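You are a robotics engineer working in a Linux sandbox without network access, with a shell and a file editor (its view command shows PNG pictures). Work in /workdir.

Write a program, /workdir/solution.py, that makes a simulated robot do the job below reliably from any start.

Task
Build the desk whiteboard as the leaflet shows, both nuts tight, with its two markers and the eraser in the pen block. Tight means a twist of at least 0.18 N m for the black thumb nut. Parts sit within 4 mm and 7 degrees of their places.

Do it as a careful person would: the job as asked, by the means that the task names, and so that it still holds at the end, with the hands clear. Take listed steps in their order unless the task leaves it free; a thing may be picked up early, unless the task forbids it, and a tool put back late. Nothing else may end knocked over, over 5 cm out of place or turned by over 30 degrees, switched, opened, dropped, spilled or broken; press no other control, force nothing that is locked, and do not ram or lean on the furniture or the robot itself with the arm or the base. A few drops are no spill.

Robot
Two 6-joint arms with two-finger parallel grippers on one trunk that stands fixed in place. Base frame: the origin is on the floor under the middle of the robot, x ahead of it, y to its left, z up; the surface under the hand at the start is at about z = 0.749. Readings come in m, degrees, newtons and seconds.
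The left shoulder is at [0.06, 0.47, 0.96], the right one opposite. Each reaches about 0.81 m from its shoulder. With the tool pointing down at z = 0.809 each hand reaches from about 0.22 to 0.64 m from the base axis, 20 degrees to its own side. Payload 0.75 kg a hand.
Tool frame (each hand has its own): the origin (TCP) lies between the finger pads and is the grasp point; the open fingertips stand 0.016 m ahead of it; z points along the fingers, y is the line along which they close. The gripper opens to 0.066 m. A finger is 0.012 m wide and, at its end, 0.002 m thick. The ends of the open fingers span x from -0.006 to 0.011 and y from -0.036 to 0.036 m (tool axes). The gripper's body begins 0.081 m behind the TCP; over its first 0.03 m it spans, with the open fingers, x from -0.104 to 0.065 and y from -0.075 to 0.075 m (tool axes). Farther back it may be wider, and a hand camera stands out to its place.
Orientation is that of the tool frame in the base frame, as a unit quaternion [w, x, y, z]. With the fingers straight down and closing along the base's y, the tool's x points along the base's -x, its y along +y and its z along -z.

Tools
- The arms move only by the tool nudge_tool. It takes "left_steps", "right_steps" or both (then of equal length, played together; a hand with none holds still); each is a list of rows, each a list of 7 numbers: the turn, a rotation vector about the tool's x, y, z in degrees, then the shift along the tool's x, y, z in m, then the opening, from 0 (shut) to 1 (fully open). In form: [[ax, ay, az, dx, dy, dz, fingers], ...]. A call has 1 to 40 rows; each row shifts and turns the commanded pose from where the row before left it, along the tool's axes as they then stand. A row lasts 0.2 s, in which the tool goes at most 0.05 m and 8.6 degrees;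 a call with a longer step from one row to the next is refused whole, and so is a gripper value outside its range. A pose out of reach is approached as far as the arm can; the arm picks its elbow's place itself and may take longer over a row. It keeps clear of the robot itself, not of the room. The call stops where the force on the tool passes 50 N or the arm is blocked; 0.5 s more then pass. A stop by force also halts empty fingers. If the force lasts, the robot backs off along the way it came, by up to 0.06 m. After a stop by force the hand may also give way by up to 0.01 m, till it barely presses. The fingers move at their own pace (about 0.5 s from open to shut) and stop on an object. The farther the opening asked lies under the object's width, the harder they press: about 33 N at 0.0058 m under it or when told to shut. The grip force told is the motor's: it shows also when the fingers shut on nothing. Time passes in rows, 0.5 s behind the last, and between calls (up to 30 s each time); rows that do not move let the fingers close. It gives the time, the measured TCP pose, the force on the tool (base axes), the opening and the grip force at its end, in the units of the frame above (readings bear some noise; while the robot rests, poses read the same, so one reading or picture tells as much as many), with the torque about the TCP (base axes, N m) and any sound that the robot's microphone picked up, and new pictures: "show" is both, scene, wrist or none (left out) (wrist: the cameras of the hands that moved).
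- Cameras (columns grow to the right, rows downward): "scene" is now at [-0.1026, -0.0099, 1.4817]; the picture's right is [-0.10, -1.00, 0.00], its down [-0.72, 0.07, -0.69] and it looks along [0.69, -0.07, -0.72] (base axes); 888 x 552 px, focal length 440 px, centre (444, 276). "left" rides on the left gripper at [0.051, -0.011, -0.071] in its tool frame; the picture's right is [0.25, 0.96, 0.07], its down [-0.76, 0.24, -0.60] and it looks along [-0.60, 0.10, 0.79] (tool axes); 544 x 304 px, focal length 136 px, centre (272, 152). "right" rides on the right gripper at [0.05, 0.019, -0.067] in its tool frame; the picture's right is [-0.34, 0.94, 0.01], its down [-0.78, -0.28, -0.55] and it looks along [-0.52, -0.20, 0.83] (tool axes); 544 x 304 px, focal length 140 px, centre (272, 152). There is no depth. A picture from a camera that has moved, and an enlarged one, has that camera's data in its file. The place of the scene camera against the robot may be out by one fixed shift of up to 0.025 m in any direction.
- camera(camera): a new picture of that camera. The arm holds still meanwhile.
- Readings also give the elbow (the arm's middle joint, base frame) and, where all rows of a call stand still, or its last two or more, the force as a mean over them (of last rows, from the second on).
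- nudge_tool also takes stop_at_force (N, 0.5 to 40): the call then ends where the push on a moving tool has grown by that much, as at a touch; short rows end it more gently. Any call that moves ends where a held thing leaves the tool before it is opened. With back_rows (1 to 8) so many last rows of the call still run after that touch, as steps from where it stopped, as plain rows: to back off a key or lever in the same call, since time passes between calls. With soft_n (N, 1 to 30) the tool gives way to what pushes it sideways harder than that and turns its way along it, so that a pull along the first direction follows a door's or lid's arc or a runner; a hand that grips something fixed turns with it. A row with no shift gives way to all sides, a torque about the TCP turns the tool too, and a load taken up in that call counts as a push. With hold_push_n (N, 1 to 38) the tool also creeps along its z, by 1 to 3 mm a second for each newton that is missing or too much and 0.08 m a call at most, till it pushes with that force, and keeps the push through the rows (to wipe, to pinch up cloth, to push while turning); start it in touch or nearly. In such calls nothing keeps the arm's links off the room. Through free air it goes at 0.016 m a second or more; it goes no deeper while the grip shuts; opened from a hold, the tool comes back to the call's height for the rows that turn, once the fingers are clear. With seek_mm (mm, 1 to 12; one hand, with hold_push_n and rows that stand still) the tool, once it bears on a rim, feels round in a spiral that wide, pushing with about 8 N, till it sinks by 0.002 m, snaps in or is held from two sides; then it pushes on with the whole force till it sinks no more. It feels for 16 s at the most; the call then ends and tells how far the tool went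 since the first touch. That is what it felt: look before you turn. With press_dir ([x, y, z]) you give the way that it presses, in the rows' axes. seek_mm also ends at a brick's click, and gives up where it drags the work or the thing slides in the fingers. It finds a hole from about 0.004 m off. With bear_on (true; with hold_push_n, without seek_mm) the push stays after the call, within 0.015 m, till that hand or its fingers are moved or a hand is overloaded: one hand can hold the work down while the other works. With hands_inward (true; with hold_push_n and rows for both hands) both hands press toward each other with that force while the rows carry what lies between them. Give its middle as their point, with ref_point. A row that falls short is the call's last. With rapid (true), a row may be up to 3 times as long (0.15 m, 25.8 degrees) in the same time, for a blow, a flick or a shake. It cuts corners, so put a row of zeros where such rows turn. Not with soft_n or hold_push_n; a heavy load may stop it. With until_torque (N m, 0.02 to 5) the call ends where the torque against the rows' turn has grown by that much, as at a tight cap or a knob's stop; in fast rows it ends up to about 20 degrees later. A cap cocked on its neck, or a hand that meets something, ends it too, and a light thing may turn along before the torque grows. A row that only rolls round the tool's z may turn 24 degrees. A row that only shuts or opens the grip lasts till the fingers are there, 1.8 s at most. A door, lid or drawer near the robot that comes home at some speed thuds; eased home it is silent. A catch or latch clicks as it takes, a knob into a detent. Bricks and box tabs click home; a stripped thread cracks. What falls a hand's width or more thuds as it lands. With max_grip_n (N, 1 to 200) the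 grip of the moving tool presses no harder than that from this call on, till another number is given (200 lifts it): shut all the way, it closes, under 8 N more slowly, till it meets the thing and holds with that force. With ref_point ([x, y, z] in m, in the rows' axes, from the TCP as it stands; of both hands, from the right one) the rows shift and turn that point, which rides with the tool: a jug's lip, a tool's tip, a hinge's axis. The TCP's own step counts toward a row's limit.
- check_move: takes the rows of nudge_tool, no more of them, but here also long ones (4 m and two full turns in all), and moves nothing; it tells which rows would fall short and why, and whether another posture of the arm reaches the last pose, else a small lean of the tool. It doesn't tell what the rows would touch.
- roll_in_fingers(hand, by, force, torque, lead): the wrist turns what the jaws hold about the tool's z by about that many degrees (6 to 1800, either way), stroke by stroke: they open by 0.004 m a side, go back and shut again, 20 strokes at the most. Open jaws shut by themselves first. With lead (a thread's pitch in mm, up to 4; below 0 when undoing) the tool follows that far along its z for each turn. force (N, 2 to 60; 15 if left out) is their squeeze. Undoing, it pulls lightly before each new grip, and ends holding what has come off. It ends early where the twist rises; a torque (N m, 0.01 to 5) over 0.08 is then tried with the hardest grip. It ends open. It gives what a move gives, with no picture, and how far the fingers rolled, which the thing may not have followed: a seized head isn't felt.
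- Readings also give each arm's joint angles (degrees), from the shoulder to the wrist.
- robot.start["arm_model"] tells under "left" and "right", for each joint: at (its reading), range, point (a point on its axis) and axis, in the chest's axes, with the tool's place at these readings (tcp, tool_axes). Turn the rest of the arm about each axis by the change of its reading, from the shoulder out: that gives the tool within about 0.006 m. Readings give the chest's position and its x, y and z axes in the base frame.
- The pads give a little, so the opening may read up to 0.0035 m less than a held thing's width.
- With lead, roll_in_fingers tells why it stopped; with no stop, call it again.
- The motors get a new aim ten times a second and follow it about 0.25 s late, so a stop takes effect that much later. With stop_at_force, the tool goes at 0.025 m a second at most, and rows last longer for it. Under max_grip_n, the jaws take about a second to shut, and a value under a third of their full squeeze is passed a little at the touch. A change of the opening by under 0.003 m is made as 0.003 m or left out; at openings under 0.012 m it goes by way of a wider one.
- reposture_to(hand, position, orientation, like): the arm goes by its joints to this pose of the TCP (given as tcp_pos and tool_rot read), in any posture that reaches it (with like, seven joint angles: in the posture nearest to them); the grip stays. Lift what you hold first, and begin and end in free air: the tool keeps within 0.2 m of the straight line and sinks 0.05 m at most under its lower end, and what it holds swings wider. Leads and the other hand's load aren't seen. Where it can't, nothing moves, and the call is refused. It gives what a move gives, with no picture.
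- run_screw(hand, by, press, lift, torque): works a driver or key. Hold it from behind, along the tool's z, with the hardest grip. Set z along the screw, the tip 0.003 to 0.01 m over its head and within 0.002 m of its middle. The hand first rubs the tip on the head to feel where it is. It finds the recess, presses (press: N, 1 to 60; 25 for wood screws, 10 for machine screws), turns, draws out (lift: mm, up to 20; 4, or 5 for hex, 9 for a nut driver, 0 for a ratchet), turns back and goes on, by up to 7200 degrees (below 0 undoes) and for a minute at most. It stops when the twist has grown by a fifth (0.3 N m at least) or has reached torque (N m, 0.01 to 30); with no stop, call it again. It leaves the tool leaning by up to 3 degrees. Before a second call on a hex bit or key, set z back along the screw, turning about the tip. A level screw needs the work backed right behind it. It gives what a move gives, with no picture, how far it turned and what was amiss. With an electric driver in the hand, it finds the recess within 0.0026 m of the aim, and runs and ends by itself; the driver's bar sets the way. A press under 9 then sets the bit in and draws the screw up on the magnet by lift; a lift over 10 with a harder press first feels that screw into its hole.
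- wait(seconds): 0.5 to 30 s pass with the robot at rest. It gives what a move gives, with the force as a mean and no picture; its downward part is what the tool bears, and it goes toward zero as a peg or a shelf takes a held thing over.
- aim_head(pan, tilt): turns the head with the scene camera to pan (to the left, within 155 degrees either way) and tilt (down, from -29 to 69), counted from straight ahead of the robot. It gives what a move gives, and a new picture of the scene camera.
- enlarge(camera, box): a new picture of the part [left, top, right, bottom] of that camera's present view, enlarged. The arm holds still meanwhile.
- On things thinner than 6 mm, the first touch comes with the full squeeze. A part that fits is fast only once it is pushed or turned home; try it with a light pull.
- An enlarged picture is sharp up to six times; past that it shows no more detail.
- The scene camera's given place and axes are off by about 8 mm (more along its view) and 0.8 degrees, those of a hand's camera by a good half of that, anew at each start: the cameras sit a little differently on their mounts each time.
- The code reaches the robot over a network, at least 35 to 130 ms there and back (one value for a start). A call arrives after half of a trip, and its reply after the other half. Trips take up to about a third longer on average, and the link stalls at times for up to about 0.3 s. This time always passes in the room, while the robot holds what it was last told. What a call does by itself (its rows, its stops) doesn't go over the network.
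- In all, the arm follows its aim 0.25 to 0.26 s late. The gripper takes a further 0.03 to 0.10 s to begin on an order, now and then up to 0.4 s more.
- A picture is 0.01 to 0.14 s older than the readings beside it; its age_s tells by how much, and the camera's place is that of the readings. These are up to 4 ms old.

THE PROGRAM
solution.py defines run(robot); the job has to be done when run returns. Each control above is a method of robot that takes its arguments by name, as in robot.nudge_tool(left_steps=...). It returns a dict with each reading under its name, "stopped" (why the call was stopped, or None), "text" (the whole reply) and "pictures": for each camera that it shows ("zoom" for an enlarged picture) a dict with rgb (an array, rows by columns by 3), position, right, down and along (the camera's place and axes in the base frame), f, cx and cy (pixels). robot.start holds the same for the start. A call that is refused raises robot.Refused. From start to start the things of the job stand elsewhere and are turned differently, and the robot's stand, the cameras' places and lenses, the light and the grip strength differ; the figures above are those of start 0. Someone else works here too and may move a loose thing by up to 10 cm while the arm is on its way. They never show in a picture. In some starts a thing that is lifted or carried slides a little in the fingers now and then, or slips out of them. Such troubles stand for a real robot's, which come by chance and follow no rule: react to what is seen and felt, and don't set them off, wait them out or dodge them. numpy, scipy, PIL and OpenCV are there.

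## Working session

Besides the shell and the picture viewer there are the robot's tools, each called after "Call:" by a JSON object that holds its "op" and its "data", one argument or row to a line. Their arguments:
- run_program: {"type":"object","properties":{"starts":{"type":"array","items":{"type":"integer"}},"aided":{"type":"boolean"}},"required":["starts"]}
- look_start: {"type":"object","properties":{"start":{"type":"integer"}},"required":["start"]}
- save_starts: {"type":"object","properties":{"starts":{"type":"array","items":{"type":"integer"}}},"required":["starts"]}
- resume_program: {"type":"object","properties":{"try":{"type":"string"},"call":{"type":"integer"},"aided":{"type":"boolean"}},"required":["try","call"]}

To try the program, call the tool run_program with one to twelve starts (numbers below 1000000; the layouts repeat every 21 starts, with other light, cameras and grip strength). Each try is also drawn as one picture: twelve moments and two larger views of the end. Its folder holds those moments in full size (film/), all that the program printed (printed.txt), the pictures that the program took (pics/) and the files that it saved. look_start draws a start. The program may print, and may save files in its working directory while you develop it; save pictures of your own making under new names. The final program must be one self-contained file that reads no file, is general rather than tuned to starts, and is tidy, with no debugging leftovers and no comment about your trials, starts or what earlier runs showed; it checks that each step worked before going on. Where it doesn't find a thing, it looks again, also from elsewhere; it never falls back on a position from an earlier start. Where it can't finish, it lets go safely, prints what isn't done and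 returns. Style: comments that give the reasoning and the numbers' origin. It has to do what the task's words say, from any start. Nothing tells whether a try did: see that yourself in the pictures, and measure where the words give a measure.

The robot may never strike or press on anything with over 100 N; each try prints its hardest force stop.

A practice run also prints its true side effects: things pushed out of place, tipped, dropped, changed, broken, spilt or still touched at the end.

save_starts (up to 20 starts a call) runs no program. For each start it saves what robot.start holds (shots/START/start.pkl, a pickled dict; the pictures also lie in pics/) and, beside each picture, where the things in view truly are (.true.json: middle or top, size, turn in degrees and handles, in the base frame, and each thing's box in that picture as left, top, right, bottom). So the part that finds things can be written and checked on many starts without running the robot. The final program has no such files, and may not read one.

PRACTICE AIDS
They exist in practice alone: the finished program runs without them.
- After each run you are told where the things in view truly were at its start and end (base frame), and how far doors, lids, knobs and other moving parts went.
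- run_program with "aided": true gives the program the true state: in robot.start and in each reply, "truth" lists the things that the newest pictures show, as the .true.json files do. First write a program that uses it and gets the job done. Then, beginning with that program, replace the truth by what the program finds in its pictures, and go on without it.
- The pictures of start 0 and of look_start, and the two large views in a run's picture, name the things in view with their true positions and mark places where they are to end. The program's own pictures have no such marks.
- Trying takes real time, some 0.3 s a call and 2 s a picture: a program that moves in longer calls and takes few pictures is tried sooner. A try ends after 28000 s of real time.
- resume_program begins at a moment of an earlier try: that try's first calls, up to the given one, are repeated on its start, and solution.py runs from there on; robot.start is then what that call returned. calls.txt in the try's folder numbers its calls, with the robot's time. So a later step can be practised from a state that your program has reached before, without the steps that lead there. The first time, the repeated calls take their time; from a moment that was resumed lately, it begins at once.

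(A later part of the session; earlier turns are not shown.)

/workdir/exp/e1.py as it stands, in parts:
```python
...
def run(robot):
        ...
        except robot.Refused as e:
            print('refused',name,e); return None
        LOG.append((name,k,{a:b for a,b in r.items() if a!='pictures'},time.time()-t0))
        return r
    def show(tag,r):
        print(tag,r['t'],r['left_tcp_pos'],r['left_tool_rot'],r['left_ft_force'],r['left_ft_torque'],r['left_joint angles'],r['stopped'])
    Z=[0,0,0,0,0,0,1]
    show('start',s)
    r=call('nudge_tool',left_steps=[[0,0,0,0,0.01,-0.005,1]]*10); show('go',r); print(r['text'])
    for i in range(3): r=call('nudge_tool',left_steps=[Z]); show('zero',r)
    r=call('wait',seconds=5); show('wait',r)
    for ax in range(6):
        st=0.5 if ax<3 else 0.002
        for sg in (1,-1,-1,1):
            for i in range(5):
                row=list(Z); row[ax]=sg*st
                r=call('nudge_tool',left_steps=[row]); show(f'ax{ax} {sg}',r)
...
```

```bash
cd /workdir; cat > src/kin0.py <<'E'
import numpy as np
from scipy.spatial.transform import Rotation as Rot
def quatR(q): return Rot.from_quat([q[1],q[2],q[3],q[0]]).as_matrix()
def rotv(v): return Rot.from_rotvec(v).as_matrix()
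J6=[0,1,3,4,5,6]
class Kin:
    def __init__(s,m,chest=(0,0,0.96)):
        s.at=np.radians(np.array(m['at'])[J6]);s.pt=np.array(m['point'])[J6]+chest;a=np.array(m['axis'])[J6];s.ax=a/np.linalg.norm(a,axis=1)[:,None]
        u,_,v=np.linalg.svd(np.array(m['tool_axes']).T);s.R=u@v;s.p=np.array(m['tcp'])+chest
    def fk(s,q,jac=False):
        R=np.eye(3);t=np.zeros(3);A=[];P=[]
        for i in range(6):
            A.append(R@s.ax[i]);P.append(R@s.pt[i]+t)
            r=rotv(s.ax[i]*(q[i]-s.at[i]));t=R@(s.pt[i]-r@s.pt[i])+t;R=R@r
        p=R@s.p+t
        if jac: return p,R@s.R,np.array([np.r_[np.cross(a,p-o),a] for a,o in zip(A,P)]).T
        return p,R@s.R
    def ik(s,p,R,q):
        q=q.copy()
        for _ in range(20):
            p0,R0,J=s.fk(q,True);e=np.r_[p-p0,Rot.from_matrix(R@R0.T).as_rotvec()]
            q+=np.linalg.solve(J,e)
            if abs(e).max()<1e-8:break
        return q
E
python3 - <<'E'
import sys;sys.path.insert(0,'src')
from kin0 import *
import pickle
np.set_printoptions(precision=2,suppress=True,linewidth=200)
s,L=pickle.load(open('runs/005_start0/log.pkl','rb'))
print('real time/call',np.mean([l[3] for l in L[5:100]]),L[0][3],L[4][3])
k=Kin(s['arm_model']['left'])
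p,R=k.fk(k.at);q=k.at.copy()
out=[]
for name,a,r,dt in L:
    if name!='nudge_tool' : 
        if name=='wait': continue
        break
    for row in a['left_steps']:
        p=p+R@row[3:6];R=R@rotv(np.radians(row[:3]))
    q=k.ik(p,R,q);qm=np.radians(np.array(r['left_joint angles'])[J6])
    pm,Rm,J=k.fk(qm,True)
    tau=J.T@np.r_[r['left_ft_force'],r['left_ft_torque']]
    out.append(np.r_[np.degrees(q-qm),tau,(pm-r['left_tcp_pos'])*1000,np.degrees(q)])
out=np.array(out)
for o in out[:30]:print(o[:6],o[6:12],o[12:15])
print(out[:,12:15].mean(0),out[:,12:15].std(0))
import matplotlib;matplotlib.use('Agg');import matplotlib.pyplot as plt
f,ax=plt.subplots(3,6,figsize=(18,9))
for j in range(6):
    ax[0,j].plot(out[:,j],out[:,6+j],'.');ax[1,j].plot(out[:,j]);ax[2,j].plot(out[:,15+j],out[:,15+j]-out[:,j],'.-')
plt.tight_layout();plt.savefig('v/p.png',dpi=70)
E
```

```text
real time/call 0.6636121097363924 2.1465818881988525 4.292004346847534
[-0.17 -0.62 -0.04 -0.13  0.73 -0.31] [ 0.06 -0.25 -3.96  0.01 -3.18  0.01] [0.18 0.18 0.6 ]
[-0.17 -0.62 -0.14 -0.13  0.73 -0.31] [ 0.35 -0.29 -3.64  0.18 -2.94 -0.01] [0.09 0.28 0.39]
[-0.17 -0.62 -0.14 -0.13  0.73 -0.31] [ 0.15  0.14 -3.35  0.09 -2.93  0.02] [0.09 0.28 0.39]
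[-0.17 -0.62 -0.14 -0.13  0.73 -0.31] [ 0.03 -0.16 -3.79  0.06 -3.11  0.05] [0.09 0.18 0.39]
[-0.04 -0.58 -0.18 -0.08  0.28 -0.23] [-0.18 -0.36 -3.7  -0.19 -2.6   0.04] [-0.15  0.02 -0.01]
[-0.21 -0.85  0.19  0.28 -0.17 -0.35] [-0.39  0.15 -3.66 -0.3  -2.85  0.04] [-0.05  0.02 -0.01]
[-0.19 -0.71  0.05  0.23  0.07 -0.27] [ 0.23 -0.35 -3.71  0.03 -2.55  0.01] [-0.19 -0.28  0.25]
[ 0.04 -0.77  0.11 -0.11 -0.18 -0.2 ] [ 0.04  0.95 -1.56 -0.05 -1.78  0.06] [ 0.22  0.02 -0.24]
[-0.04 -0.33 -0.33 -0.15  0.07 -0.24] [ 0.18 -0.26 -3.68  0.02 -2.58  0.04] [ 0.    0.17 -0.07]
[ 0.14 -0.07 -0.69 -0.41  0.52 -0.1 ] [-0.12  0.13 -2.64  0.07 -2.01  0.01] [0.05 0.32 0.01]
[ 0.31  0.09 -0.85 -0.47  0.37  0.03] [ 0.1   1.31  2.21  0.11  0.83 -0.06] [-0.14  0.08 -0.38]
[ 0.29  0.35 -0.41 -0.32  0.13  0.05] [-0.06  1.04  3.05  0.05  1.62 -0.02] [ 0.14 -0.05 -0.17]
[ 0.16  0.62 -0.78 -0.18  0.38 -0.13] [-0.21  0.84  2.69 -0.03  1.47 -0.04] [ 0.36 -0.02 -0.19]
[ 0.33  0.88 -1.14 -0.53  0.83 -0.01] [-0.1   1.    2.94  0.04  1.53 -0.03] [ 0.36 -0.12 -0.19]
[ 0.2   0.75 -0.7  -0.28  0.38  0.  ] [ 0.2  -0.06  1.67  0.19  1.2  -0.05] [-0.11 -0.32 -0.07]
[ 0.37  0.61 -0.46 -0.33  0.14  0.11] [ 0.25  0.87  3.45  0.24  2.06 -0.04] [-0.01  0.23  0.22]
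[ 0.24  0.68 -0.72 -0.18  0.49  0.22] [-0.19  0.56  3.09 -0.09  1.95 -0.02] [ 0.37  0.17 -0.35]
[ 0.4   0.55 -0.38 -0.33  0.05  0.32] [ 0.07  0.56  3.3   0.16  2.1  -0.06] [0.11 0.39 0.08]
[ 0.17  0.72 -0.54 -0.18  0.3   0.12] [-0.02  0.81  3.45  0.12  2.1  -0.07] [-0.03 -0.05  0.25]
[ 0.    0.45 -0.18 -0.03 -0.15  0.02] [-0.2   0.51  2.91 -0.16  1.97  0.03] [0.08 0.28 0.23]
[-0.06  0.18 -0.12  0.02  0.09 -0.08] [ 0.32 -0.46 -2.11  0.04 -1.22  0.04] [-0.02  0.19  0.21]
[-0.23 -0.09  0.24  0.27 -0.26 -0.19] [ 0.58 -0.74 -2.67  0.12 -1.52 -0.  ] [-0.23 -0.1   0.19]
[ 0.   -0.35  0.2  -0.08 -0.02 -0.1 ] [ 0.05 -0.21 -2.87 -0.11 -2.01  0.03] [ 0.12 -0.15  0.26]
[-0.07 -0.62  0.36 -0.03 -0.17 -0.21] [ 0.23  0.06 -2.94 -0.05 -2.2   0.05] [-0.07  0.07 -0.19]
[-0.24 -0.36 -0.09  0.33  0.28 -0.22] [-0.09 -0.26 -3.54 -0.17 -2.48  0.01] [-0.16 -0.03 -0.1 ]
[-0.02 -0.09 -0.45 -0.12  0.42 -0.13] [ 0.17  1.24  0.75 -0.03 -0.3   0.  ] [-0.12 -0.22 -0.05]
[-0.09  0.17 -0.61  0.04  0.37 -0.14] [ 0.27  1.05  2.04 -0.01  0.82  0.05] [-0.13 -0.06  0.03]
[-0.16  0.43 -0.76  0.19  0.42 -0.24] [ 0.18  1.39  2.7  -0.05  1.13  0.03] [0.3  0.36 0.01]
[-0.22  0.7  -0.82  0.14  0.47 -0.34] [-0.12  0.78  2.71 -0.22  1.51  0.06] [0.03 0.1  0.01]
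[-0.06  0.43 -0.46 -0.31 -0.08 -0.24] [-0.02  1.3   3.24 -0.18  1.63  0.05] [-0.46  0.11 -0.06]
[0.04 0.13 0.14] [0.18 0.21 0.27]Traceback (most recent call last):
  File "<stdin>", line 23, in <module>
ModuleNotFoundError: No module named 'matplotlib'
```

View /workdir/v/p.png

```text
The path /workdir/v/p.png does not exist. Please provide a valid path.
```

```bash
cd /workdir; cat > src/plot.py <<'E'
import numpy as np,cv2
COL=[(200,60,0),(0,0,220),(0,150,0),(160,0,160),(0,150,200),(90,90,90)]
def panel(series,w=420,h=260,title='',line=True):
    im=np.full((h,w,3),255,np.uint8)
    xs=np.concatenate([np.asarray(s[0],float) for s in series]);ys=np.concatenate([np.asarray(s[1],float) for s in series])
    x0,x1,y0,y1=xs.min(),xs.max()+1e-9,ys.min(),ys.max()+1e-9
    T=lambda x,y:(int(45+(x-x0)/(x1-x0)*(w-55)),int(h-20-(y-y0)/(y1-y0)*(h-40)))
    if y0<0<y1: cv2.line(im,T(x0,0),T(x1,0),(200,200,200))
    for c,(x,y) in zip(COL*9,series):
        P=[T(a,b) for a,b in zip(x,y)]
        for p in P: cv2.circle(im,p,2,c,-1)
        if line: cv2.polylines(im,[np.array(P)],False,c)
    for t,p in((f'{y1:.3g}',(0,24)),(f'{y0:.3g}',(0,h-20)),(f'{x0:.4g}',(45,h-4)),(f'{x1:.4g}',(w-50,h-4)),(title,(w//3,12))): cv2.putText(im,t,p,0,0.4,(0,0,0))
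    return im
def grid(ims,n,path):
    h=max(i.shape[0] for i in ims);w=max(i.shape[1] for i in ims)
    G=np.full((h*((len(ims)+n-1)//n),w*n,3),255,np.uint8)
    for k,i in enumerate(ims): G[k//n*h:k//n*h+i.shape[0],k%n*w:k%n*w+i.shape[1]]=i
    cv2.imwrite(path,G)
E
python3 - <<'E'
import sys;sys.path.insert(0,'src')
from kin0 import *
from plot import *
import pickle
np.set_printoptions(precision=2,suppress=True,linewidth=200)
s,L=pickle.load(open('runs/005_start0/log.pkl','rb'))
k=Kin(s['arm_model']['left'])
p,R=k.fk(k.at);q=k.at.copy()
out=[]
for name,a,r,dt in L:
    if name!='nudge_tool' : 
        if name=='wait': continue
        break
    for row in a['left_steps']:
        p=p+R@row[3:6];R=R@rotv(np.radians(row[:3]))
    q=k.ik(p,R,q);qm=np.radians(np.array(r['left_joint angles'])[J6])
    out.append(np.r_[np.degrees(q),np.degrees(qm),p*1000,np.array(r['left_tcp_pos'])*1000])
out=np.array(out);n=np.arange(len(out))
grid([panel([(n,out[:,j]),(n,out[:,6+j])],600,260,f'q{j}') for j in range(6)]+[panel([(n,out[:,12+j]),(n,out[:,15+j])],600,260,f'p{j}') for j in range(3)],3,'v/p.png')
E
```

```text
(no output)
```

View /workdir/v/p.png

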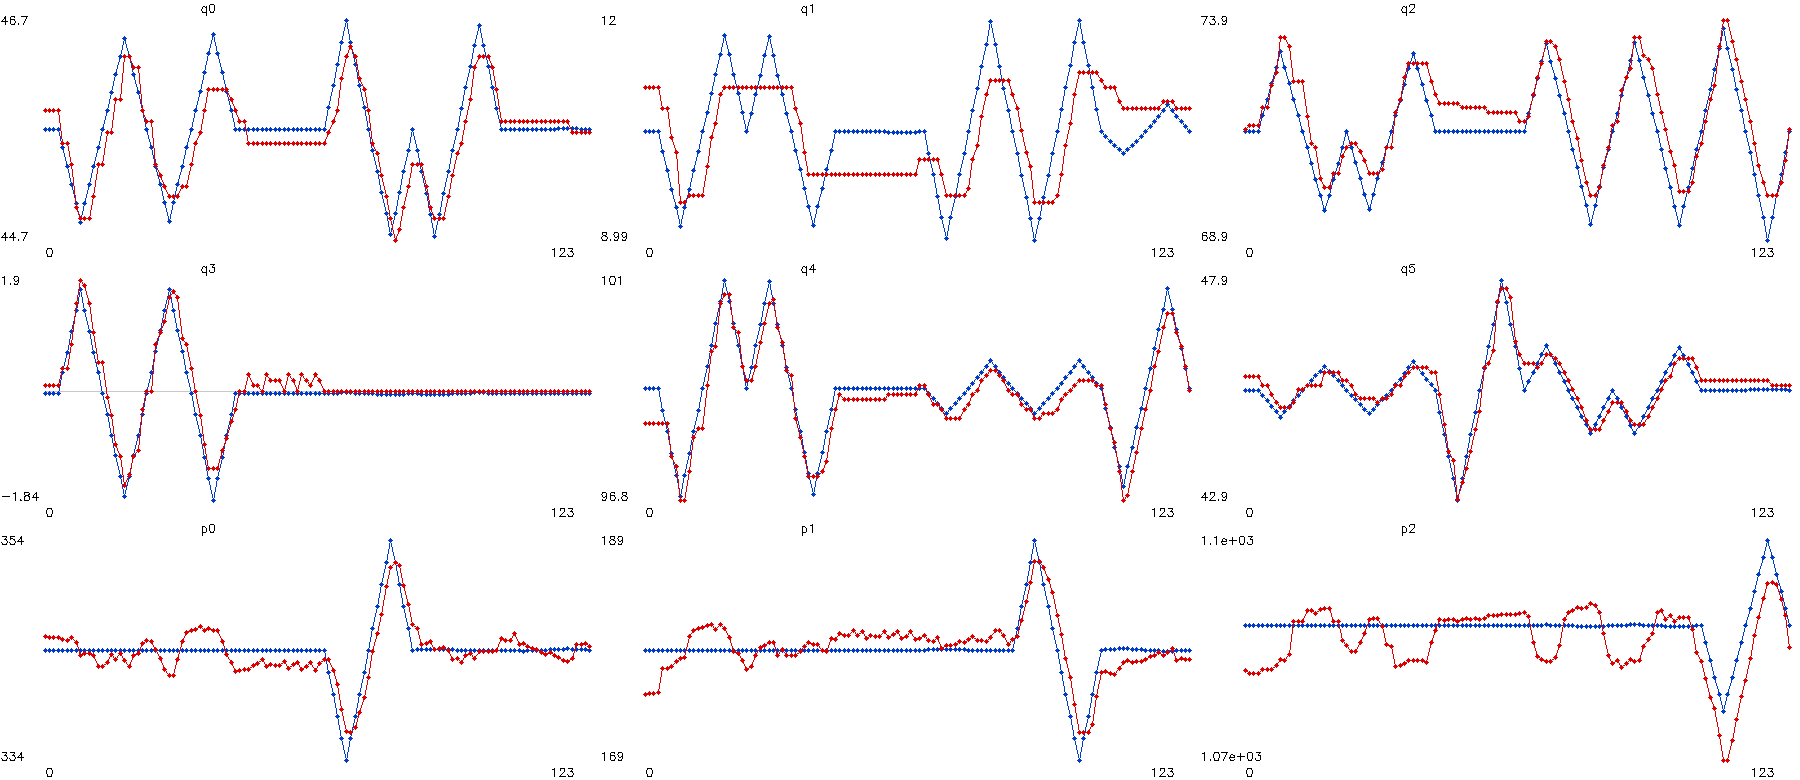

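```bash
cd /workdir; cat > exp/base.py <<'E'
import numpy as np, pickle, time, math
from scipy.spatial.transform import Rotation as Rot
def quatR(q): return Rot.from_quat([q[1],q[2],q[3],q[0]]).as_matrix()
def Rquat(R): q=Rot.from_matrix(R).as_quat(); return [q[3],q[0],q[1],q[2]]
def rotv(v): return Rot.from_rotvec(v).as_matrix()
def logR(R): return Rot.from_matrix(R).as_rotvec()
def Rz(a): c,s=math.cos(a),math.sin(a); return np.array([[c,-s,0],[s,c,0],[0,0,1.]])
def Ry(a): c,s=math.cos(a),math.sin(a); return np.array([[c,0,s],[0,1.,0],[-s,0,c]])
def Rx(a): c,s=math.cos(a),math.sin(a); return np.array([[1.,0,0],[0,c,-s],[0,s,c]])
D=math.pi/180
L1,L2,L3,BETA=0.30585,0.3,0.1997,11.227*D
SG={'left':-1,'right':1}
def shoulder(h): return np.array([0.06,-0.47*SG[h],0.96])
def canon(h,a): s=SG[h]; return np.array([s*a[0],a[1],a[3],s*a[4],a[5],s*a[6]])*D
def uncanon(h,q): s=SG[h]; q=q/D; return [s*q[0],q[1],0,q[2],s*q[3],q[4],s*q[5]]
def fk(h,q):
    B=Rz(q[0]);R=B@Ry(q[1]+q[2])@Rz(q[3])@Ry(q[4])@Rz(q[5])
    w=shoulder(h)+B@[L1*math.sin(q[1]+BETA)+L2*math.sin(q[1]+q[2]),0,L1*math.cos(q[1]+BETA)+L2*math.cos(q[1]+q[2])]
    return w+L3*R[:,2],R
def ik(h,p,R,flip=False):
    w=p-L3*R[:,2]-shoulder(h);r=math.hypot(w[0],w[1]);c=(w@w-L1*L1-L2*L2)/(2*L1*L2)
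    if abs(c)>1: return None
    e=math.acos(c);a=math.atan2(r,w[2])-math.atan2(L2*math.sin(e),L1+L2*c)
    q0=math.atan2(w[1],w[0]);M=(Rz(q0)@Ry(a+e)).T@R;s=-1 if flip else 1
    return np.array([q0,a-BETA,e+BETA,math.atan2(s*M[1,2],s*M[0,2]),s*math.acos(np.clip(M[2,2],-1,1)),math.atan2(s*M[2,1],-s*M[2,0])])
LOG=[]
class Bot:
    def __init__(s,robot):
        s.robot=robot;s.r=robot.start;s.cmd={};s.op={'left':1,'right':1};s.cam={};s.n=0
        for h in SG:
            s.cmd[h]=fk(h,canon(h,s.r['arm_model'][h]['at']))
            c=s.r['pictures'][h];p,R=s.cmd[h]
            s.cam[h]=(R.T@(c['position']-p),R.T@np.array([c['right'],c['down'],c['along']]).T)
    def call(s,name,tag='',**k):
        t0=time.time();s.n+=1
        try: r=getattr(s.robot,name)(**k)
        except s.robot.Refused as e:
            print('refused',name,e); return None
        if 't' in r: s.r=r
        LOG.append(dict(n=s.n,name=name,tag=tag,args=k,r={a:b for a,b in r.items() if a!='pictures'},last={a:b for a,b in s.r.items() if a!='pictures'},cmd=dict(s.cmd),dt=time.time()-t0,pics={c:{a:b for a,b in p.items() if a!='rgb'} for c,p in r.get('pictures',{}).items()}))
        if r.get('stopped'): print('stopped',name,r['stopped'])
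        return r
    def q(s,h): return canon(h,s.r[h+'_joint angles'])
    def pose(s,h): return np.array(s.r[h+'_tcp_pos']),quatR(s.r[h+'_tool_rot'])
    def through(s,h,poses,op=None,tag='',**k):
        rows=[];p,R=s.cmd[h]
        if op is not None: s.op[h]=op
        for p1,R1 in poses:
            rows.append([*(logR(R.T@R1)/D),*(R.T@(p1-p)),s.op[h]]);p,R=p1,R1
        s.cmd[h]=(p,R)
        return s.call('nudge_tool',tag=tag,**{h+'_steps':[[float(x) for x in r] for r in rows]},**k)
    def line(s,h,p1,R1=None,step=0.04,**k):
        p,R=s.cmd[h];p1=np.array(p1);R1=R if R1 is None else R1;v=logR(R.T@R1)
        n=int(max(1,math.ceil(np.linalg.norm(p1-p)/step),math.ceil(np.linalg.norm(v)/D/8)))
        return s.through(h,[(p+(p1-p)*i/n,R@rotv(v*i/n)) for i in range(1,n+1)],**k)
    def jump(s,h,p,R,flip=False):
        q=ik(h,np.array(p),R,flip)
        if q is None: print('no ik',h,p); return None
        r=s.call('reposture_to',hand=h,position=[float(x) for x in p],orientation=[float(x) for x in Rquat(R)],like=[float(x) for x in uncanon(h,q)])
        if r: s.cmd[h]=(np.array(p),R)
        return r
    def zoom(s,cam,pic,P,z,tag=''):
        d=np.array(P)-pic['position'];u=pic['cx']+pic['f']*(d@pic['right'])/(d@pic['along']);v=pic['cy']+pic['f']*(d@pic['down'])/(d@pic['along'])
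        H,W=pic['rgb'].shape[:2];w,h=W/z/2,H/z/2;u=np.clip(u,w,W-w);v=np.clip(v,h,H-h)
        return s.call('enlarge',tag=tag,camera=cam,box=[float(u-w),float(v-h),float(u+w),float(v+h)])
    def save(s): pickle.dump(({a:b for a,b in s.robot.start.items() if a!='pictures'},LOG),open('log.pkl','wb'))
DOWN=Ry(math.pi)
def tool(az,tilt,roll): return Rz(az*D)@Ry(math.pi-tilt*D)@Rz(roll*D)
E
cat > exp/e2.py <<'E'
def run(robot):
    b=Bot(robot);T=robot.start['truth']
    g=lambda n:[np.array(t['centre']) for t in T if n in t['name']]
    b.line('right',[0.3,-0.62,1.15],DOWN)
    b.line('left',[0.3,0.3,1.15],DOWN)
    h='left'
    q0=ik(h,np.array([0.5,0.1,1.1]),tool(-20,40,10))
    b.jump(h,*fk(h,q0))
    rng=np.random.default_rng(0)
    for name,prof in (('A',[-2,-2,0]),('B',[-2,-2,-1,-0.3,0]),('C',[-2,2,-1.5,1.1,-0.8,0.5,-0.25,0]),('D',[-1.5,-1.5,1.2,1.2,-0.9,-0.9,0.6,0.6,-0.3,-0.3,0]),('E',[-2,-2,-1.6,-1.2,-0.8,-0.4,0])):
        for i in range(8):
            q=q0+rng.uniform(-.4,.4,6)*D
            r=b.through(h,[fk(h,q+a*D*np.array([.5,1,-1,.6,.6,.6])) for a in prof],tag=name)
    b.line('left',[0.3,0.3,1.15],DOWN)
    def look(h,P,az,tilt,roll,dist,tag,zs=(6,)):
        R=tool(az,tilt,roll);p=np.array(P)-R@(b.cam[h][0]*[1,1,0]*0.6)-R[:,2]*dist
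        b.line(h,b.cmd[h][0]*[1,1,0]+[0,0,1.08])
        if b.jump(h,[p[0],p[1],1.08],R) is None: return
        b.line(h,p);b.call('wait',seconds=0.5)
        pic=b.call('camera',camera=h,tag=tag)['pictures'][h]
        for z in zs: b.zoom(h,pic,P,z,tag)
    P=g('post')
    look('left',P[0]+[0,0,0.09],0,0,0,0.06,'posttop')
    look('left',P[1]+[0,0,0.09],-30,35,0,0.06,'posttop')
    look('left',g('rail')[1]+[-0.11,-0.01,0],-90,0,90,0.07,'railend')
    look('left',g('top bar')[0]+[-0.12,-0.005,0],-90,0,90,0.07,'barend')
    F=g('foot')[0]
    look('left',F+[0.025,0.125,0.02],-40,10,0,0.06,'socket')
    look('left',F+[-0.045,0.08,0.0],-40,20,0,0.06,'pin')
    b.line(h,b.cmd[h][0]*[1,1,0]+[0,0,1.1]);b.line('left',[0.3,0.62,1.15],DOWN)
    look('right',g('nut')[0],30,10,0,0.07,'nut')
    look('right',g('nut')[0],60,55,0,0.12,'nut')
    look('right',g('sign')[0],20,50,0,0.07,'sign',(3,))
    look('right',g('eraser')[0],60,35,0,0.07,'eraser',(3,))
    look('right',g('pen block')[0],0,0,0,0.12,'block',(2,))
    h='right'
    b.line(h,b.cmd[h][0]*[1,1,0]+[0,0,1.1])
    for roll in (0,90):
        b.jump(h,[0.3,-0.1,1.1],tool(0,45,roll))
        pic=b.call('camera',camera='scene',tag='hand')['pictures']['scene']
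        b.zoom('scene',pic,b.cmd[h][0]-0.1*b.cmd[h][1][:,2],1.8,'hand')
    b.save()
E
cat > x.sh <<'E'
cat exp/base.py exp/$1.py > solution.py
E
sh x.sh e2
```

```text
(no output)
```

Call:
{"op": "run_program", "data": {
  "starts": [3],
  "aided": true
}}

```text
start 3: the program ran to its end; ended at 160 s after 104 calls; force stops 0; side effects: none; picture: runs/006_start3/film.png
truly, at the start (base frame, m): grooved post middle [0.546, 0.376, 0.866], turned 178.0 degrees; grooved post middle [0.466, 0.379, 0.866], turned -91.0 degrees; cross rail middle [0.441, 0.333, 0.774], turned 175.0 degrees; cork strip middle [0.416, -0.228, 0.775], turned -158.0 degrees; cross rail middle [0.449, 0.289, 0.774], turned 177.0 degrees; white panel middle [0.422, -0.3, 0.81], turned 178.0 degrees; top bar middle [0.441, 0.221, 0.773], turned 178.0 degrees; yellow sign middle [0.3, -0.063, 0.775], turned -134.0 degrees; pen block middle [0.337, 0.097, 0.771], turned -69.0 degrees; slim blue marker middle [0.322, 0.384, 0.817], turned 76.0 degrees; slim red marker middle [0.387, 0.382, 0.817], turned -85.0 degrees; green eraser middle [0.494, -0.34, 0.773], turned -5.0 degrees; black thumb nut middle [0.25, -0.178, 0.761], turned 88.0 degrees; black thumb nut middle [0.568, -0.144, 0.765], turned 175.0 degrees; framing board middle [0.434, 0.033, 0.767], turned -92.0 degrees; memo board foot middle [0.494, 0.03, 0.778], turned -92.0 degrees
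truly, at the end (base frame, m): grooved post middle [0.546, 0.376, 0.866], turned 178.0 degrees; grooved post middle [0.466, 0.379, 0.866], turned -91.0 degrees; cross rail middle [0.441, 0.333, 0.774], turned 175.0 degrees; cork strip middle [0.416, -0.228, 0.775], turned -158.0 degrees; cross rail middle [0.449, 0.289, 0.774], turned 177.0 degrees; white panel middle [0.422, -0.3, 0.81], turned 178.0 degrees; top bar middle [0.441, 0.221, 0.773], turned 178.0 degrees; yellow sign middle [0.3, -0.063, 0.775], turned -134.0 degrees; pen block middle [0.337, 0.097, 0.771], turned -69.0 degrees; slim blue marker middle [0.322, 0.384, 0.817], turned 76.0 degrees; slim red marker middle [0.387, 0.382, 0.817], turned -85.0 degrees; green eraser middle [0.494, -0.34, 0.773], turned -5.0 degrees; black thumb nut middle [0.25, -0.178, 0.761], turned 88.0 degrees; black thumb nut middle [0.568, -0.144, 0.765], turned 175.0 degrees; framing board middle [0.434, 0.033, 0.767], turned -92.0 degrees; memo board foot middle [0.494, 0.03, 0.778], turned -92.0 degrees
no ik left [np.float64(0.5768491072926853), np.float64(0.38528904678238923), 1.08]
no ik left [np.float64(0.5402623181525321), np.float64(0.14928478606091578), 1.08]
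no ik right [np.float64(0.36793472711346775), np.float64(0.0859857463286197), 1.08]
```

```bash
cd /workdir; cat > exp/an.py <<'E'
import sys,glob,json,cv2
sys.path.insert(0,'/workdir/src');sys.path.insert(0,'/workdir/exp')
from base import *
from plot import *
np.set_printoptions(precision=2,suppress=True,linewidth=200)
def load(d):
    s,L=pickle.load(open(d+'/log.pkl','rb'))
    for l in L:
        for c,p in l['pics'].items(): p['file']=f"{d}/pics/{l['n']:03d}_{c}.png"
    return s,L
E
python3 - <<'E'
exec(open('exp/an.py').read())
s,L=load('runs/006_start3')
for n in 'ABCDE':
    E=[];P=[]
    for l in L:
        if l['tag']==n:
            q=ik('left',*l['cmd']['left']);E.append((canon('left',l['r']['left_joint angles'])-q)/D);P.append((l['r']['left_tcp_pos']-l['cmd']['left'][0])*1000)
    print(n,np.mean(E,0),np.std(E,0),np.mean(P,0),np.std(P,0))
import os
print(sorted(os.listdir('runs/006_start3/pics'))[::2][:12])
print([(l['n'],l['tag'],list(l['pics'])) for l in L if l['pics']])
print(sum(l['dt'] for l in L),[round(l['dt'],1) for l in L if l['pics']])
E
```

```text
A [-0.01  0.13  1.33 -0.22 -0.34 -0.24] [0.09 0.08 0.18 0.18 0.18 0.17] [ -1.71   0.56 -10.38] [0.25 0.62 0.75]
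B [-0.05  0.23  1.03 -0.38 -0.21 -0.06] [0.08 0.05 0.16 0.13 0.16 0.14] [-2.01 -0.74 -9.92] [0.54 0.23 0.36]
C [-0.03  1.06  0.66 -0.06  0.04 -0.09] [0.05 0.07 0.2  0.1  0.17 0.06] [  0.32  -1.03 -15.59] [0.49 0.27 0.96]
D [-0.02  1.21  0.58 -0.29  0.07  0.06] [0.1  0.14 0.13 0.09 0.09 0.13] [  0.31  -1.73 -16.58] [0.63 0.7  1.27]
E [-0.24  0.31  1.05 -0.25 -0.2  -0.08] [0.12 0.08 0.19 0.12 0.19 0.21] [ -2.73  -1.77 -10.47] [0.65 0.52 0.69]
['000_left.json', '000_right.json', '000_scene.json', '066_left.json', '067_zoom.json', '073_left.json', '074_zoom.json', '080_left.json', '081_zoom.json', '088_left.json', '089_zoom.json', '098_right.json']
[(50, 'posttop', ['left']), (51, 'posttop', ['zoom']), (56, 'railend', ['left']), (57, 'railend', ['zoom']), (62, 'barend', ['left']), (63, 'barend', ['zoom']), (69, 'pin', ['left']), (70, 'pin', ['zoom']), (77, 'nut', ['right']), (78, 'nut', ['zoom']), (83, 'nut', ['right']), (84, 'nut', ['zoom']), (89, 'sign', ['right']), (90, 'sign', ['zoom']), (95, 'eraser', ['right']), (96, 'eraser', ['zoom']), (100, 'hand', ['scene']), (101, 'hand', ['zoom']), (103, 'hand', ['scene']), (104, 'hand', ['zoom'])]
131.64146542549133 [0.7, 0.4, 0.6, 0.4, 0.3, 0.3, 0.4, 0.3, 0.5, 0.3, 0.6, 0.3, 0.7, 0.3, 0.5, 0.3, 0.6, 0.8, 0.6, 0.5]
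```

```bash
cd /workdir; python3 - <<'E'
s=open('exp/an.py').read()
s=s[:s.index('def load')]+'''def load(d):
    s,L=pickle.load(open(d+'/log.pkl','rb'))
    F=[f for f in sorted(glob.glob(d+'/pics/*.png')) if '/000_' not in f]
    for l in L:
        for c in sorted(l['pics']):
            l['pics'][c]['file']=F.pop(0); assert c in l['pics'][c]['file']
    return s,L
'''
open('exp/an.py','w').write(s)
exec(s)
s,L=load('runs/006_start3')
Z=[l['pics'] for l in L if l['pics']]
ims=[cv2.imread(list(z.values())[0]['file']) for z in Z]
grid([ims[i] for i in (0,1,3,5,6,7,9,11,13,14,15,12)],3,'v/p.png')
grid([ims[17],ims[19]],2,'v/q.png')
E
```

```text
(no output)
```

View /workdir/v/p.png

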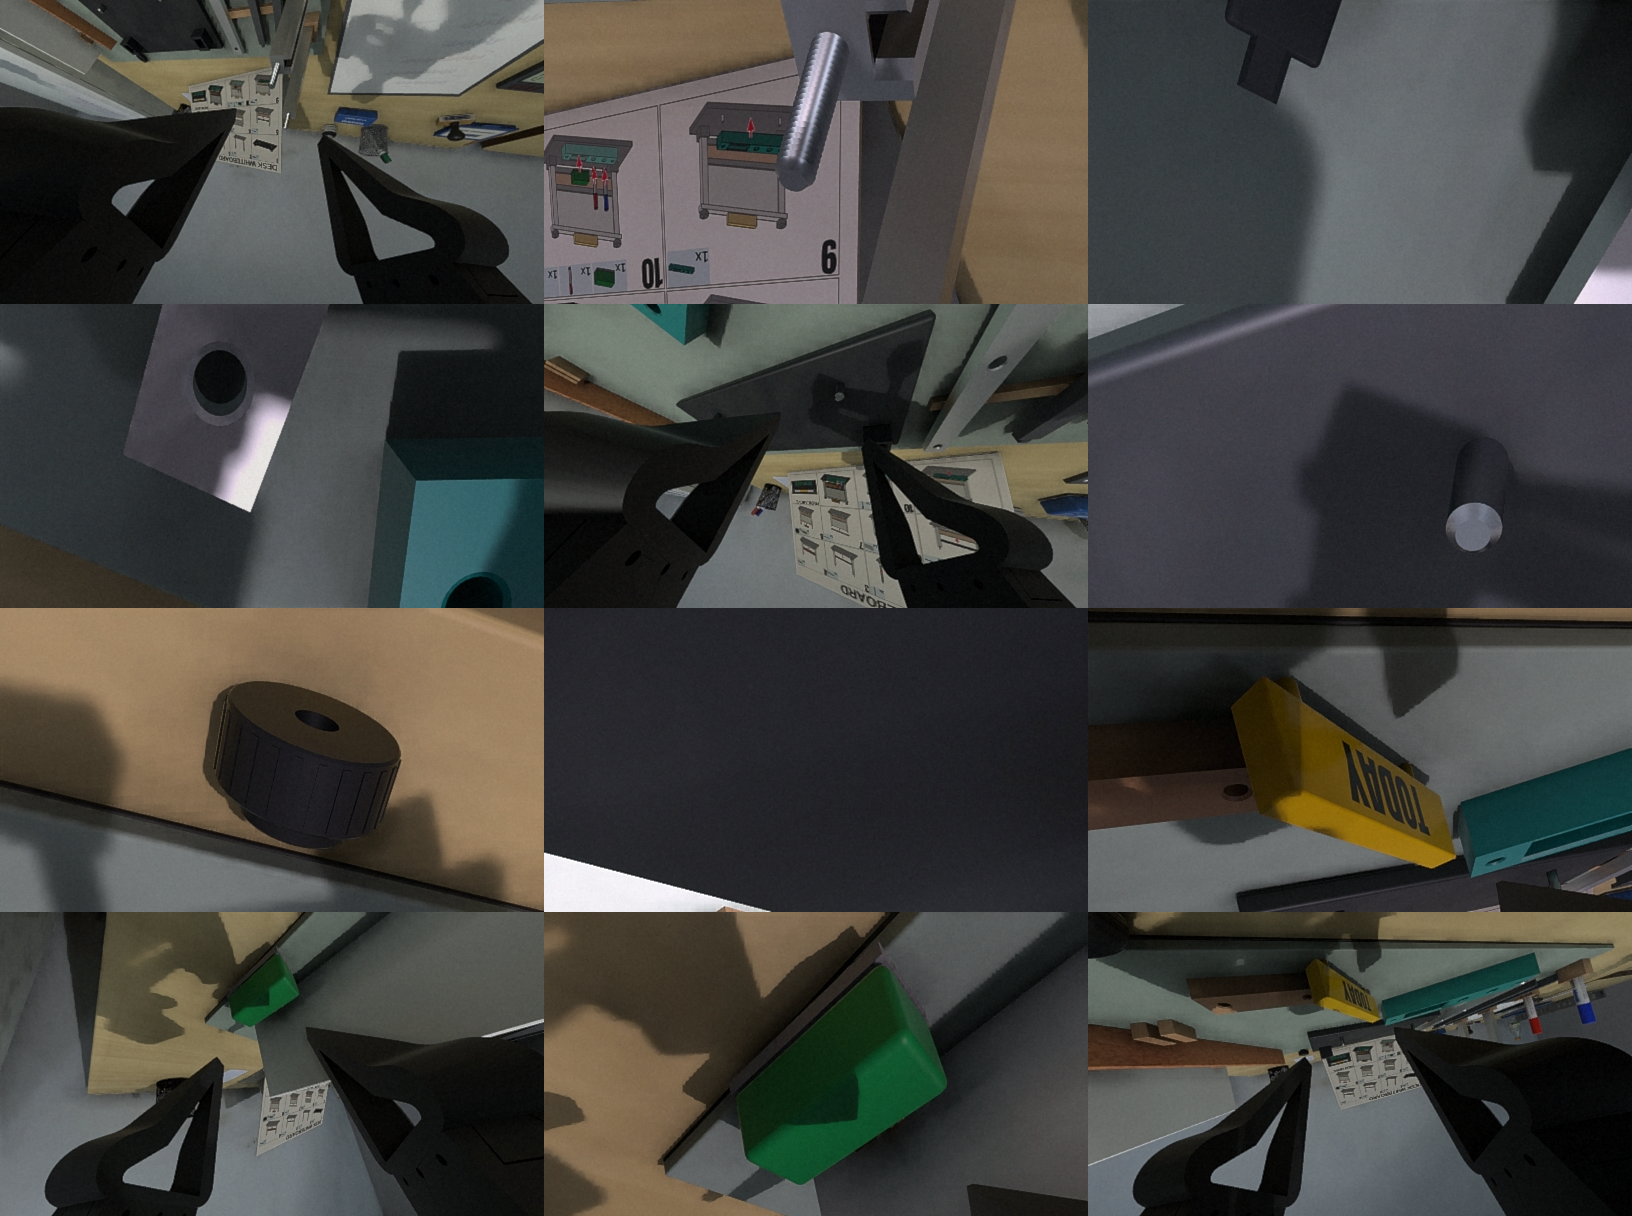

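View /workdir/v/q.png

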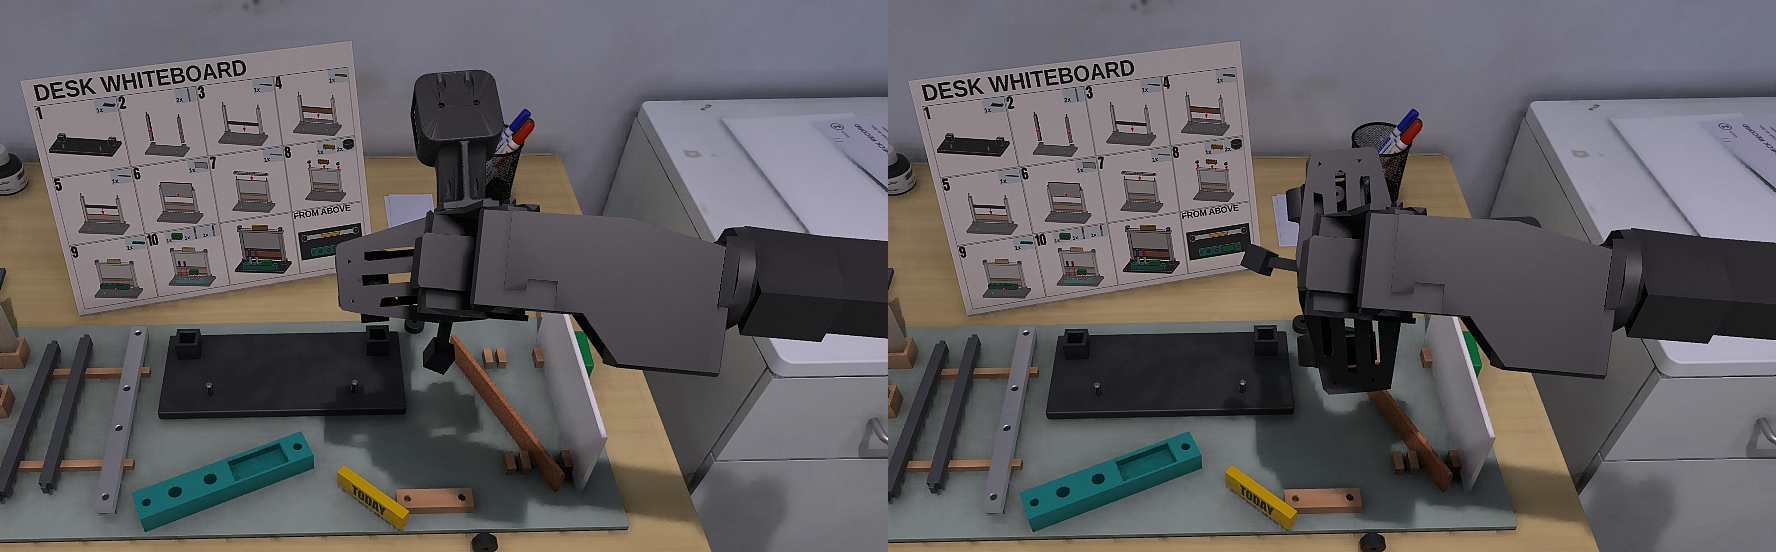

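```bash
cd /workdir
python3 - <<'E'
import json,numpy as np,os
S={}
for s in sorted(int(x) for x in os.listdir('shots')):
    if not os.path.exists(f'shots/{s}/pics/000_scene.true.json'): continue
    T=json.load(open(f'shots/{s}/pics/000_scene.true.json'))['things']
    b=[t for t in T if 'framing' in t['name']][0];sc=b['size'][0]/0.76
    for t in T:
        if 'size' in t and t['tilt']==0: S.setdefault(t['name'],[]).append(np.r_[np.array(t['size'])/sc,(np.array(t['foot_top_z'])-b['foot_top_z'][0])/sc,t['size']]*1000)
np.set_printoptions(precision=2,suppress=True,linewidth=200)
for k,v in S.items(): print(k,len(v),np.mean(v,0)[:5],np.std(v,0)[:3], np.median(v,0)[3:5])
E
cat > exp/e3.py <<'E'
def run(robot):
    b=Bot(robot);T=robot.start['truth']
    g=lambda n:[np.array(t['centre']) for t in T if n in t['name']]
    b.line('right',[0.3,-0.62,1.15],DOWN)
    b.line('left',[0.3,0.62,1.15],DOWN)
    r=b.call('camera',camera='scene',tag='wide');pic=r['pictures']['scene']
    F=g('foot')[0]
    for n in ('foot','post','rail','top bar','pen block','sign','eraser','nut','marker','cork','panel'):
        for P in g(n):
            b.zoom('scene',pic,P,6,n)
    for P in g('post'): b.zoom('scene',pic,P+[0,0,0.08],6,'posttop')
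    h='right'
    v=np.array([0.33,-0.02,1.08])-pic['position'];v/=np.linalg.norm(v)
    z=np.array([0,1.,0]);z-=v*(v@z);z/=np.linalg.norm(z)
    for op in (0.3,1):
      for k,x in enumerate((v,np.cross(z,v))):
        R=np.array([x,np.cross(z,x),z]).T
        b.jump(h,[0.33,0.05,1.08],R);b.line(h,[0.33,0.05,1.08],op=op);b.call('wait',seconds=1)
        b.zoom('scene',pic,b.cmd[h][0]-0.07*z,2.6,'hand')
        b.call('camera',camera='right',tag='fingers')
    b.save()
E
sh x.sh e3
```

```text
grooved post 44 [ 18.05  18.05 218.37   9.07 227.54] [0.2  0.2  0.28] [  9.1  227.49]
cross rail 41 [232.41  13.96  13.96  19.04  32.96] [0.28 0.24 0.24] [19.16 33.  ]
cork strip 22 [232.43   6.21  35.07   9.07  43.91] [0.28 0.15 0.3 ] [ 9.1  43.95]
white panel 22 [232.43   6.21 105.02   9.07 114.1 ] [0.28 0.15 0.23] [  9.1  114.18]
top bar 22 [272.06  20.12  11.89  19.04  31.03] [0.36 0.2  0.27] [19.12 31.16]
yellow sign 17 [90.02 11.84 36.03  8.53 44.44] [0.24 0.25 0.27] [ 9.1  45.06]
pen block 21 [200.05  36.06  28.04   9.05  37.05] [0.25 0.3  0.32] [ 9.1  37.07]
slim blue marker 22 [ 13.96  13.96 112.08  12.93 125.05] [0.24 0.24 0.24] [ 13.   125.11]
slim red marker 22 [ 13.96  13.96 112.08  12.93 125.05] [0.24 0.24 0.24] [ 13.   125.11]
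green eraser 19 [59.85 26.13 32.09  8.55 40.32] [0.31 0.3  0.3 ] [ 9.1  40.71]
black thumb nut 33 [26.12 26.12 14.97  7.89 22.9 ] [0.29 0.29 0.22] [ 9.08 24.11]
framing board 22 [760.   320.15  37.04   0.    37.05] [0.   0.25 0.3 ] [ 0.   37.06]
memo board foot 22 [300.03 130.04  42.07   9.07  50.96] [0.28 0.27 0.33] [ 9.1  50.94]
whiteboard leaflet 4 [431.35 198.22 272.16   0.   272.16] [7.98 3.67 5.04] [  0.   270.36]
```

Call:
{"op": "run_program", "data": {
  "starts": [8],
  "aided": true
}}

```text
start 8: the program ran to its end; ended at 37 s after 40 calls; force stops 0; side effects: none; picture: runs/007_start8/film.png
truly, at the start (base frame, m): grooved post middle [0.511, 0.18, 0.866], turned 174.0 degrees; grooved post middle [0.432, 0.188, 0.866], turned 174.0 degrees; cross rail middle [0.406, 0.13, 0.774], turned 163.0 degrees; cork strip middle [0.351, -0.426, 0.774], turned 174.0 degrees; cross rail middle [0.408, 0.083, 0.774], turned -9.0 degrees; white panel middle [0.344, -0.491, 0.809], turned 174.0 degrees; top bar middle [0.409, 0.022, 0.773], turned 179.0 degrees; yellow sign middle [0.33, -0.097, 0.775], turned -86.0 degrees; pen block middle [0.281, -0.123, 0.771], turned 84.0 degrees; slim blue marker middle [0.352, 0.196, 0.817], turned -72.0 degrees; slim red marker middle [0.288, 0.202, 0.817], turned 151.0 degrees; green eraser middle [0.292, -0.374, 0.773], turned -43.0 degrees; black thumb nut middle [0.514, -0.28, 0.764], turned 138.0 degrees; black thumb nut middle [0.318, -0.222, 0.764], turned -16.0 degrees; memo board foot middle [0.437, -0.164, 0.778], turned -96.0 degrees; framing board middle [0.377, -0.158, 0.766], turned -96.0 degrees
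truly, at the end (base frame, m): grooved post middle [0.511, 0.18, 0.866], turned 174.0 degrees; grooved post middle [0.432, 0.188, 0.866], turned 174.0 degrees; cross rail middle [0.406, 0.13, 0.774], turned 163.0 degrees; cork strip middle [0.351, -0.426, 0.774], turned 174.0 degrees; cross rail middle [0.408, 0.083, 0.774], turned -9.0 degrees; white panel middle [0.344, -0.491, 0.809], turned 174.0 degrees; top bar middle [0.409, 0.022, 0.773], turned 179.0 degrees; yellow sign middle [0.33, -0.097, 0.775], turned -86.0 degrees; pen block middle [0.281, -0.123, 0.771], turned 84.0 degrees; slim blue marker middle [0.352, 0.196, 0.817], turned -72.0 degrees; slim red marker middle [0.288, 0.202, 0.817], turned 151.0 degrees; green eraser middle [0.292, -0.374, 0.773], turned -43.0 degrees; black thumb nut middle [0.514, -0.28, 0.764], turned 138.0 degrees; black thumb nut middle [0.318, -0.222, 0.764], turned -16.0 degrees; framing board middle [0.377, -0.158, 0.766], turned -96.0 degrees; memo board foot middle [0.437, -0.164, 0.778], turned -96.0 degrees
```

```bash
cd /workdir; python3 - <<'E'
exec(open('exp/an.py').read())
d=sorted(glob.glob('runs/*'))[-1];s,L=load(d);print(d)
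H=[l for l in L if l['tag']=='hand']
ims=[]
for l in H[:2]:
    p=l['pics']['zoom'];im=cv2.imread(p['file']);im=np.clip(255*(im/255.)**0.6,0,255).astype(np.uint8)
    P=np.array(l['last']['right_tcp_pos']);R=quatR(l['last']['right_tool_rot'])
    def px(x):
        d=P+R@x-p['position'];return int(p['cx']+p['f']*(d@p['right'])/(d@p['along'])),int(p['cy']+p['f']*(d@p['down'])/(d@p['along']))
    ax=1 if l is H[0] else 0
    for a in range(-120,121,20):
        for z in range(-220,41,20):
            x=np.array([0,0,z/1000]);x[ax]=a/1000;cv2.circle(im,px(x),2 if a and z else 3,(0,0,255) if a and z else (0,255,255),-1)
    ims.append(im);print(l['last']['right_finger_gap'])
grid(ims,2,'v/q.png')
print([(l['tag'],l['pics'][c]['file'][-12:]) for l in L for c in l['pics']])
E
```

```text
runs/007_start8
0.0195
0.0195
[('wide', '04_scene.png'), ('foot', '005_zoom.png'), ('post', '006_zoom.png'), ('post', '007_zoom.png'), ('rail', '008_zoom.png'), ('rail', '009_zoom.png'), ('top bar', '010_zoom.png'), ('pen block', '011_zoom.png'), ('sign', '012_zoom.png'), ('eraser', '013_zoom.png'), ('nut', '014_zoom.png'), ('nut', '015_zoom.png'), ('marker', '016_zoom.png'), ('marker', '017_zoom.png'), ('cork', '018_zoom.png'), ('panel', '019_zoom.png'), ('posttop', '020_zoom.png'), ('posttop', '021_zoom.png'), ('hand', '026_zoom.png'), ('fingers', '27_right.png'), ('hand', '032_zoom.png'), ('fingers', '33_right.png'), ('hand', '038_zoom.png'), ('fingers', '39_right.png'), ('hand', '044_zoom.png'), ('fingers', '45_right.png')]
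```

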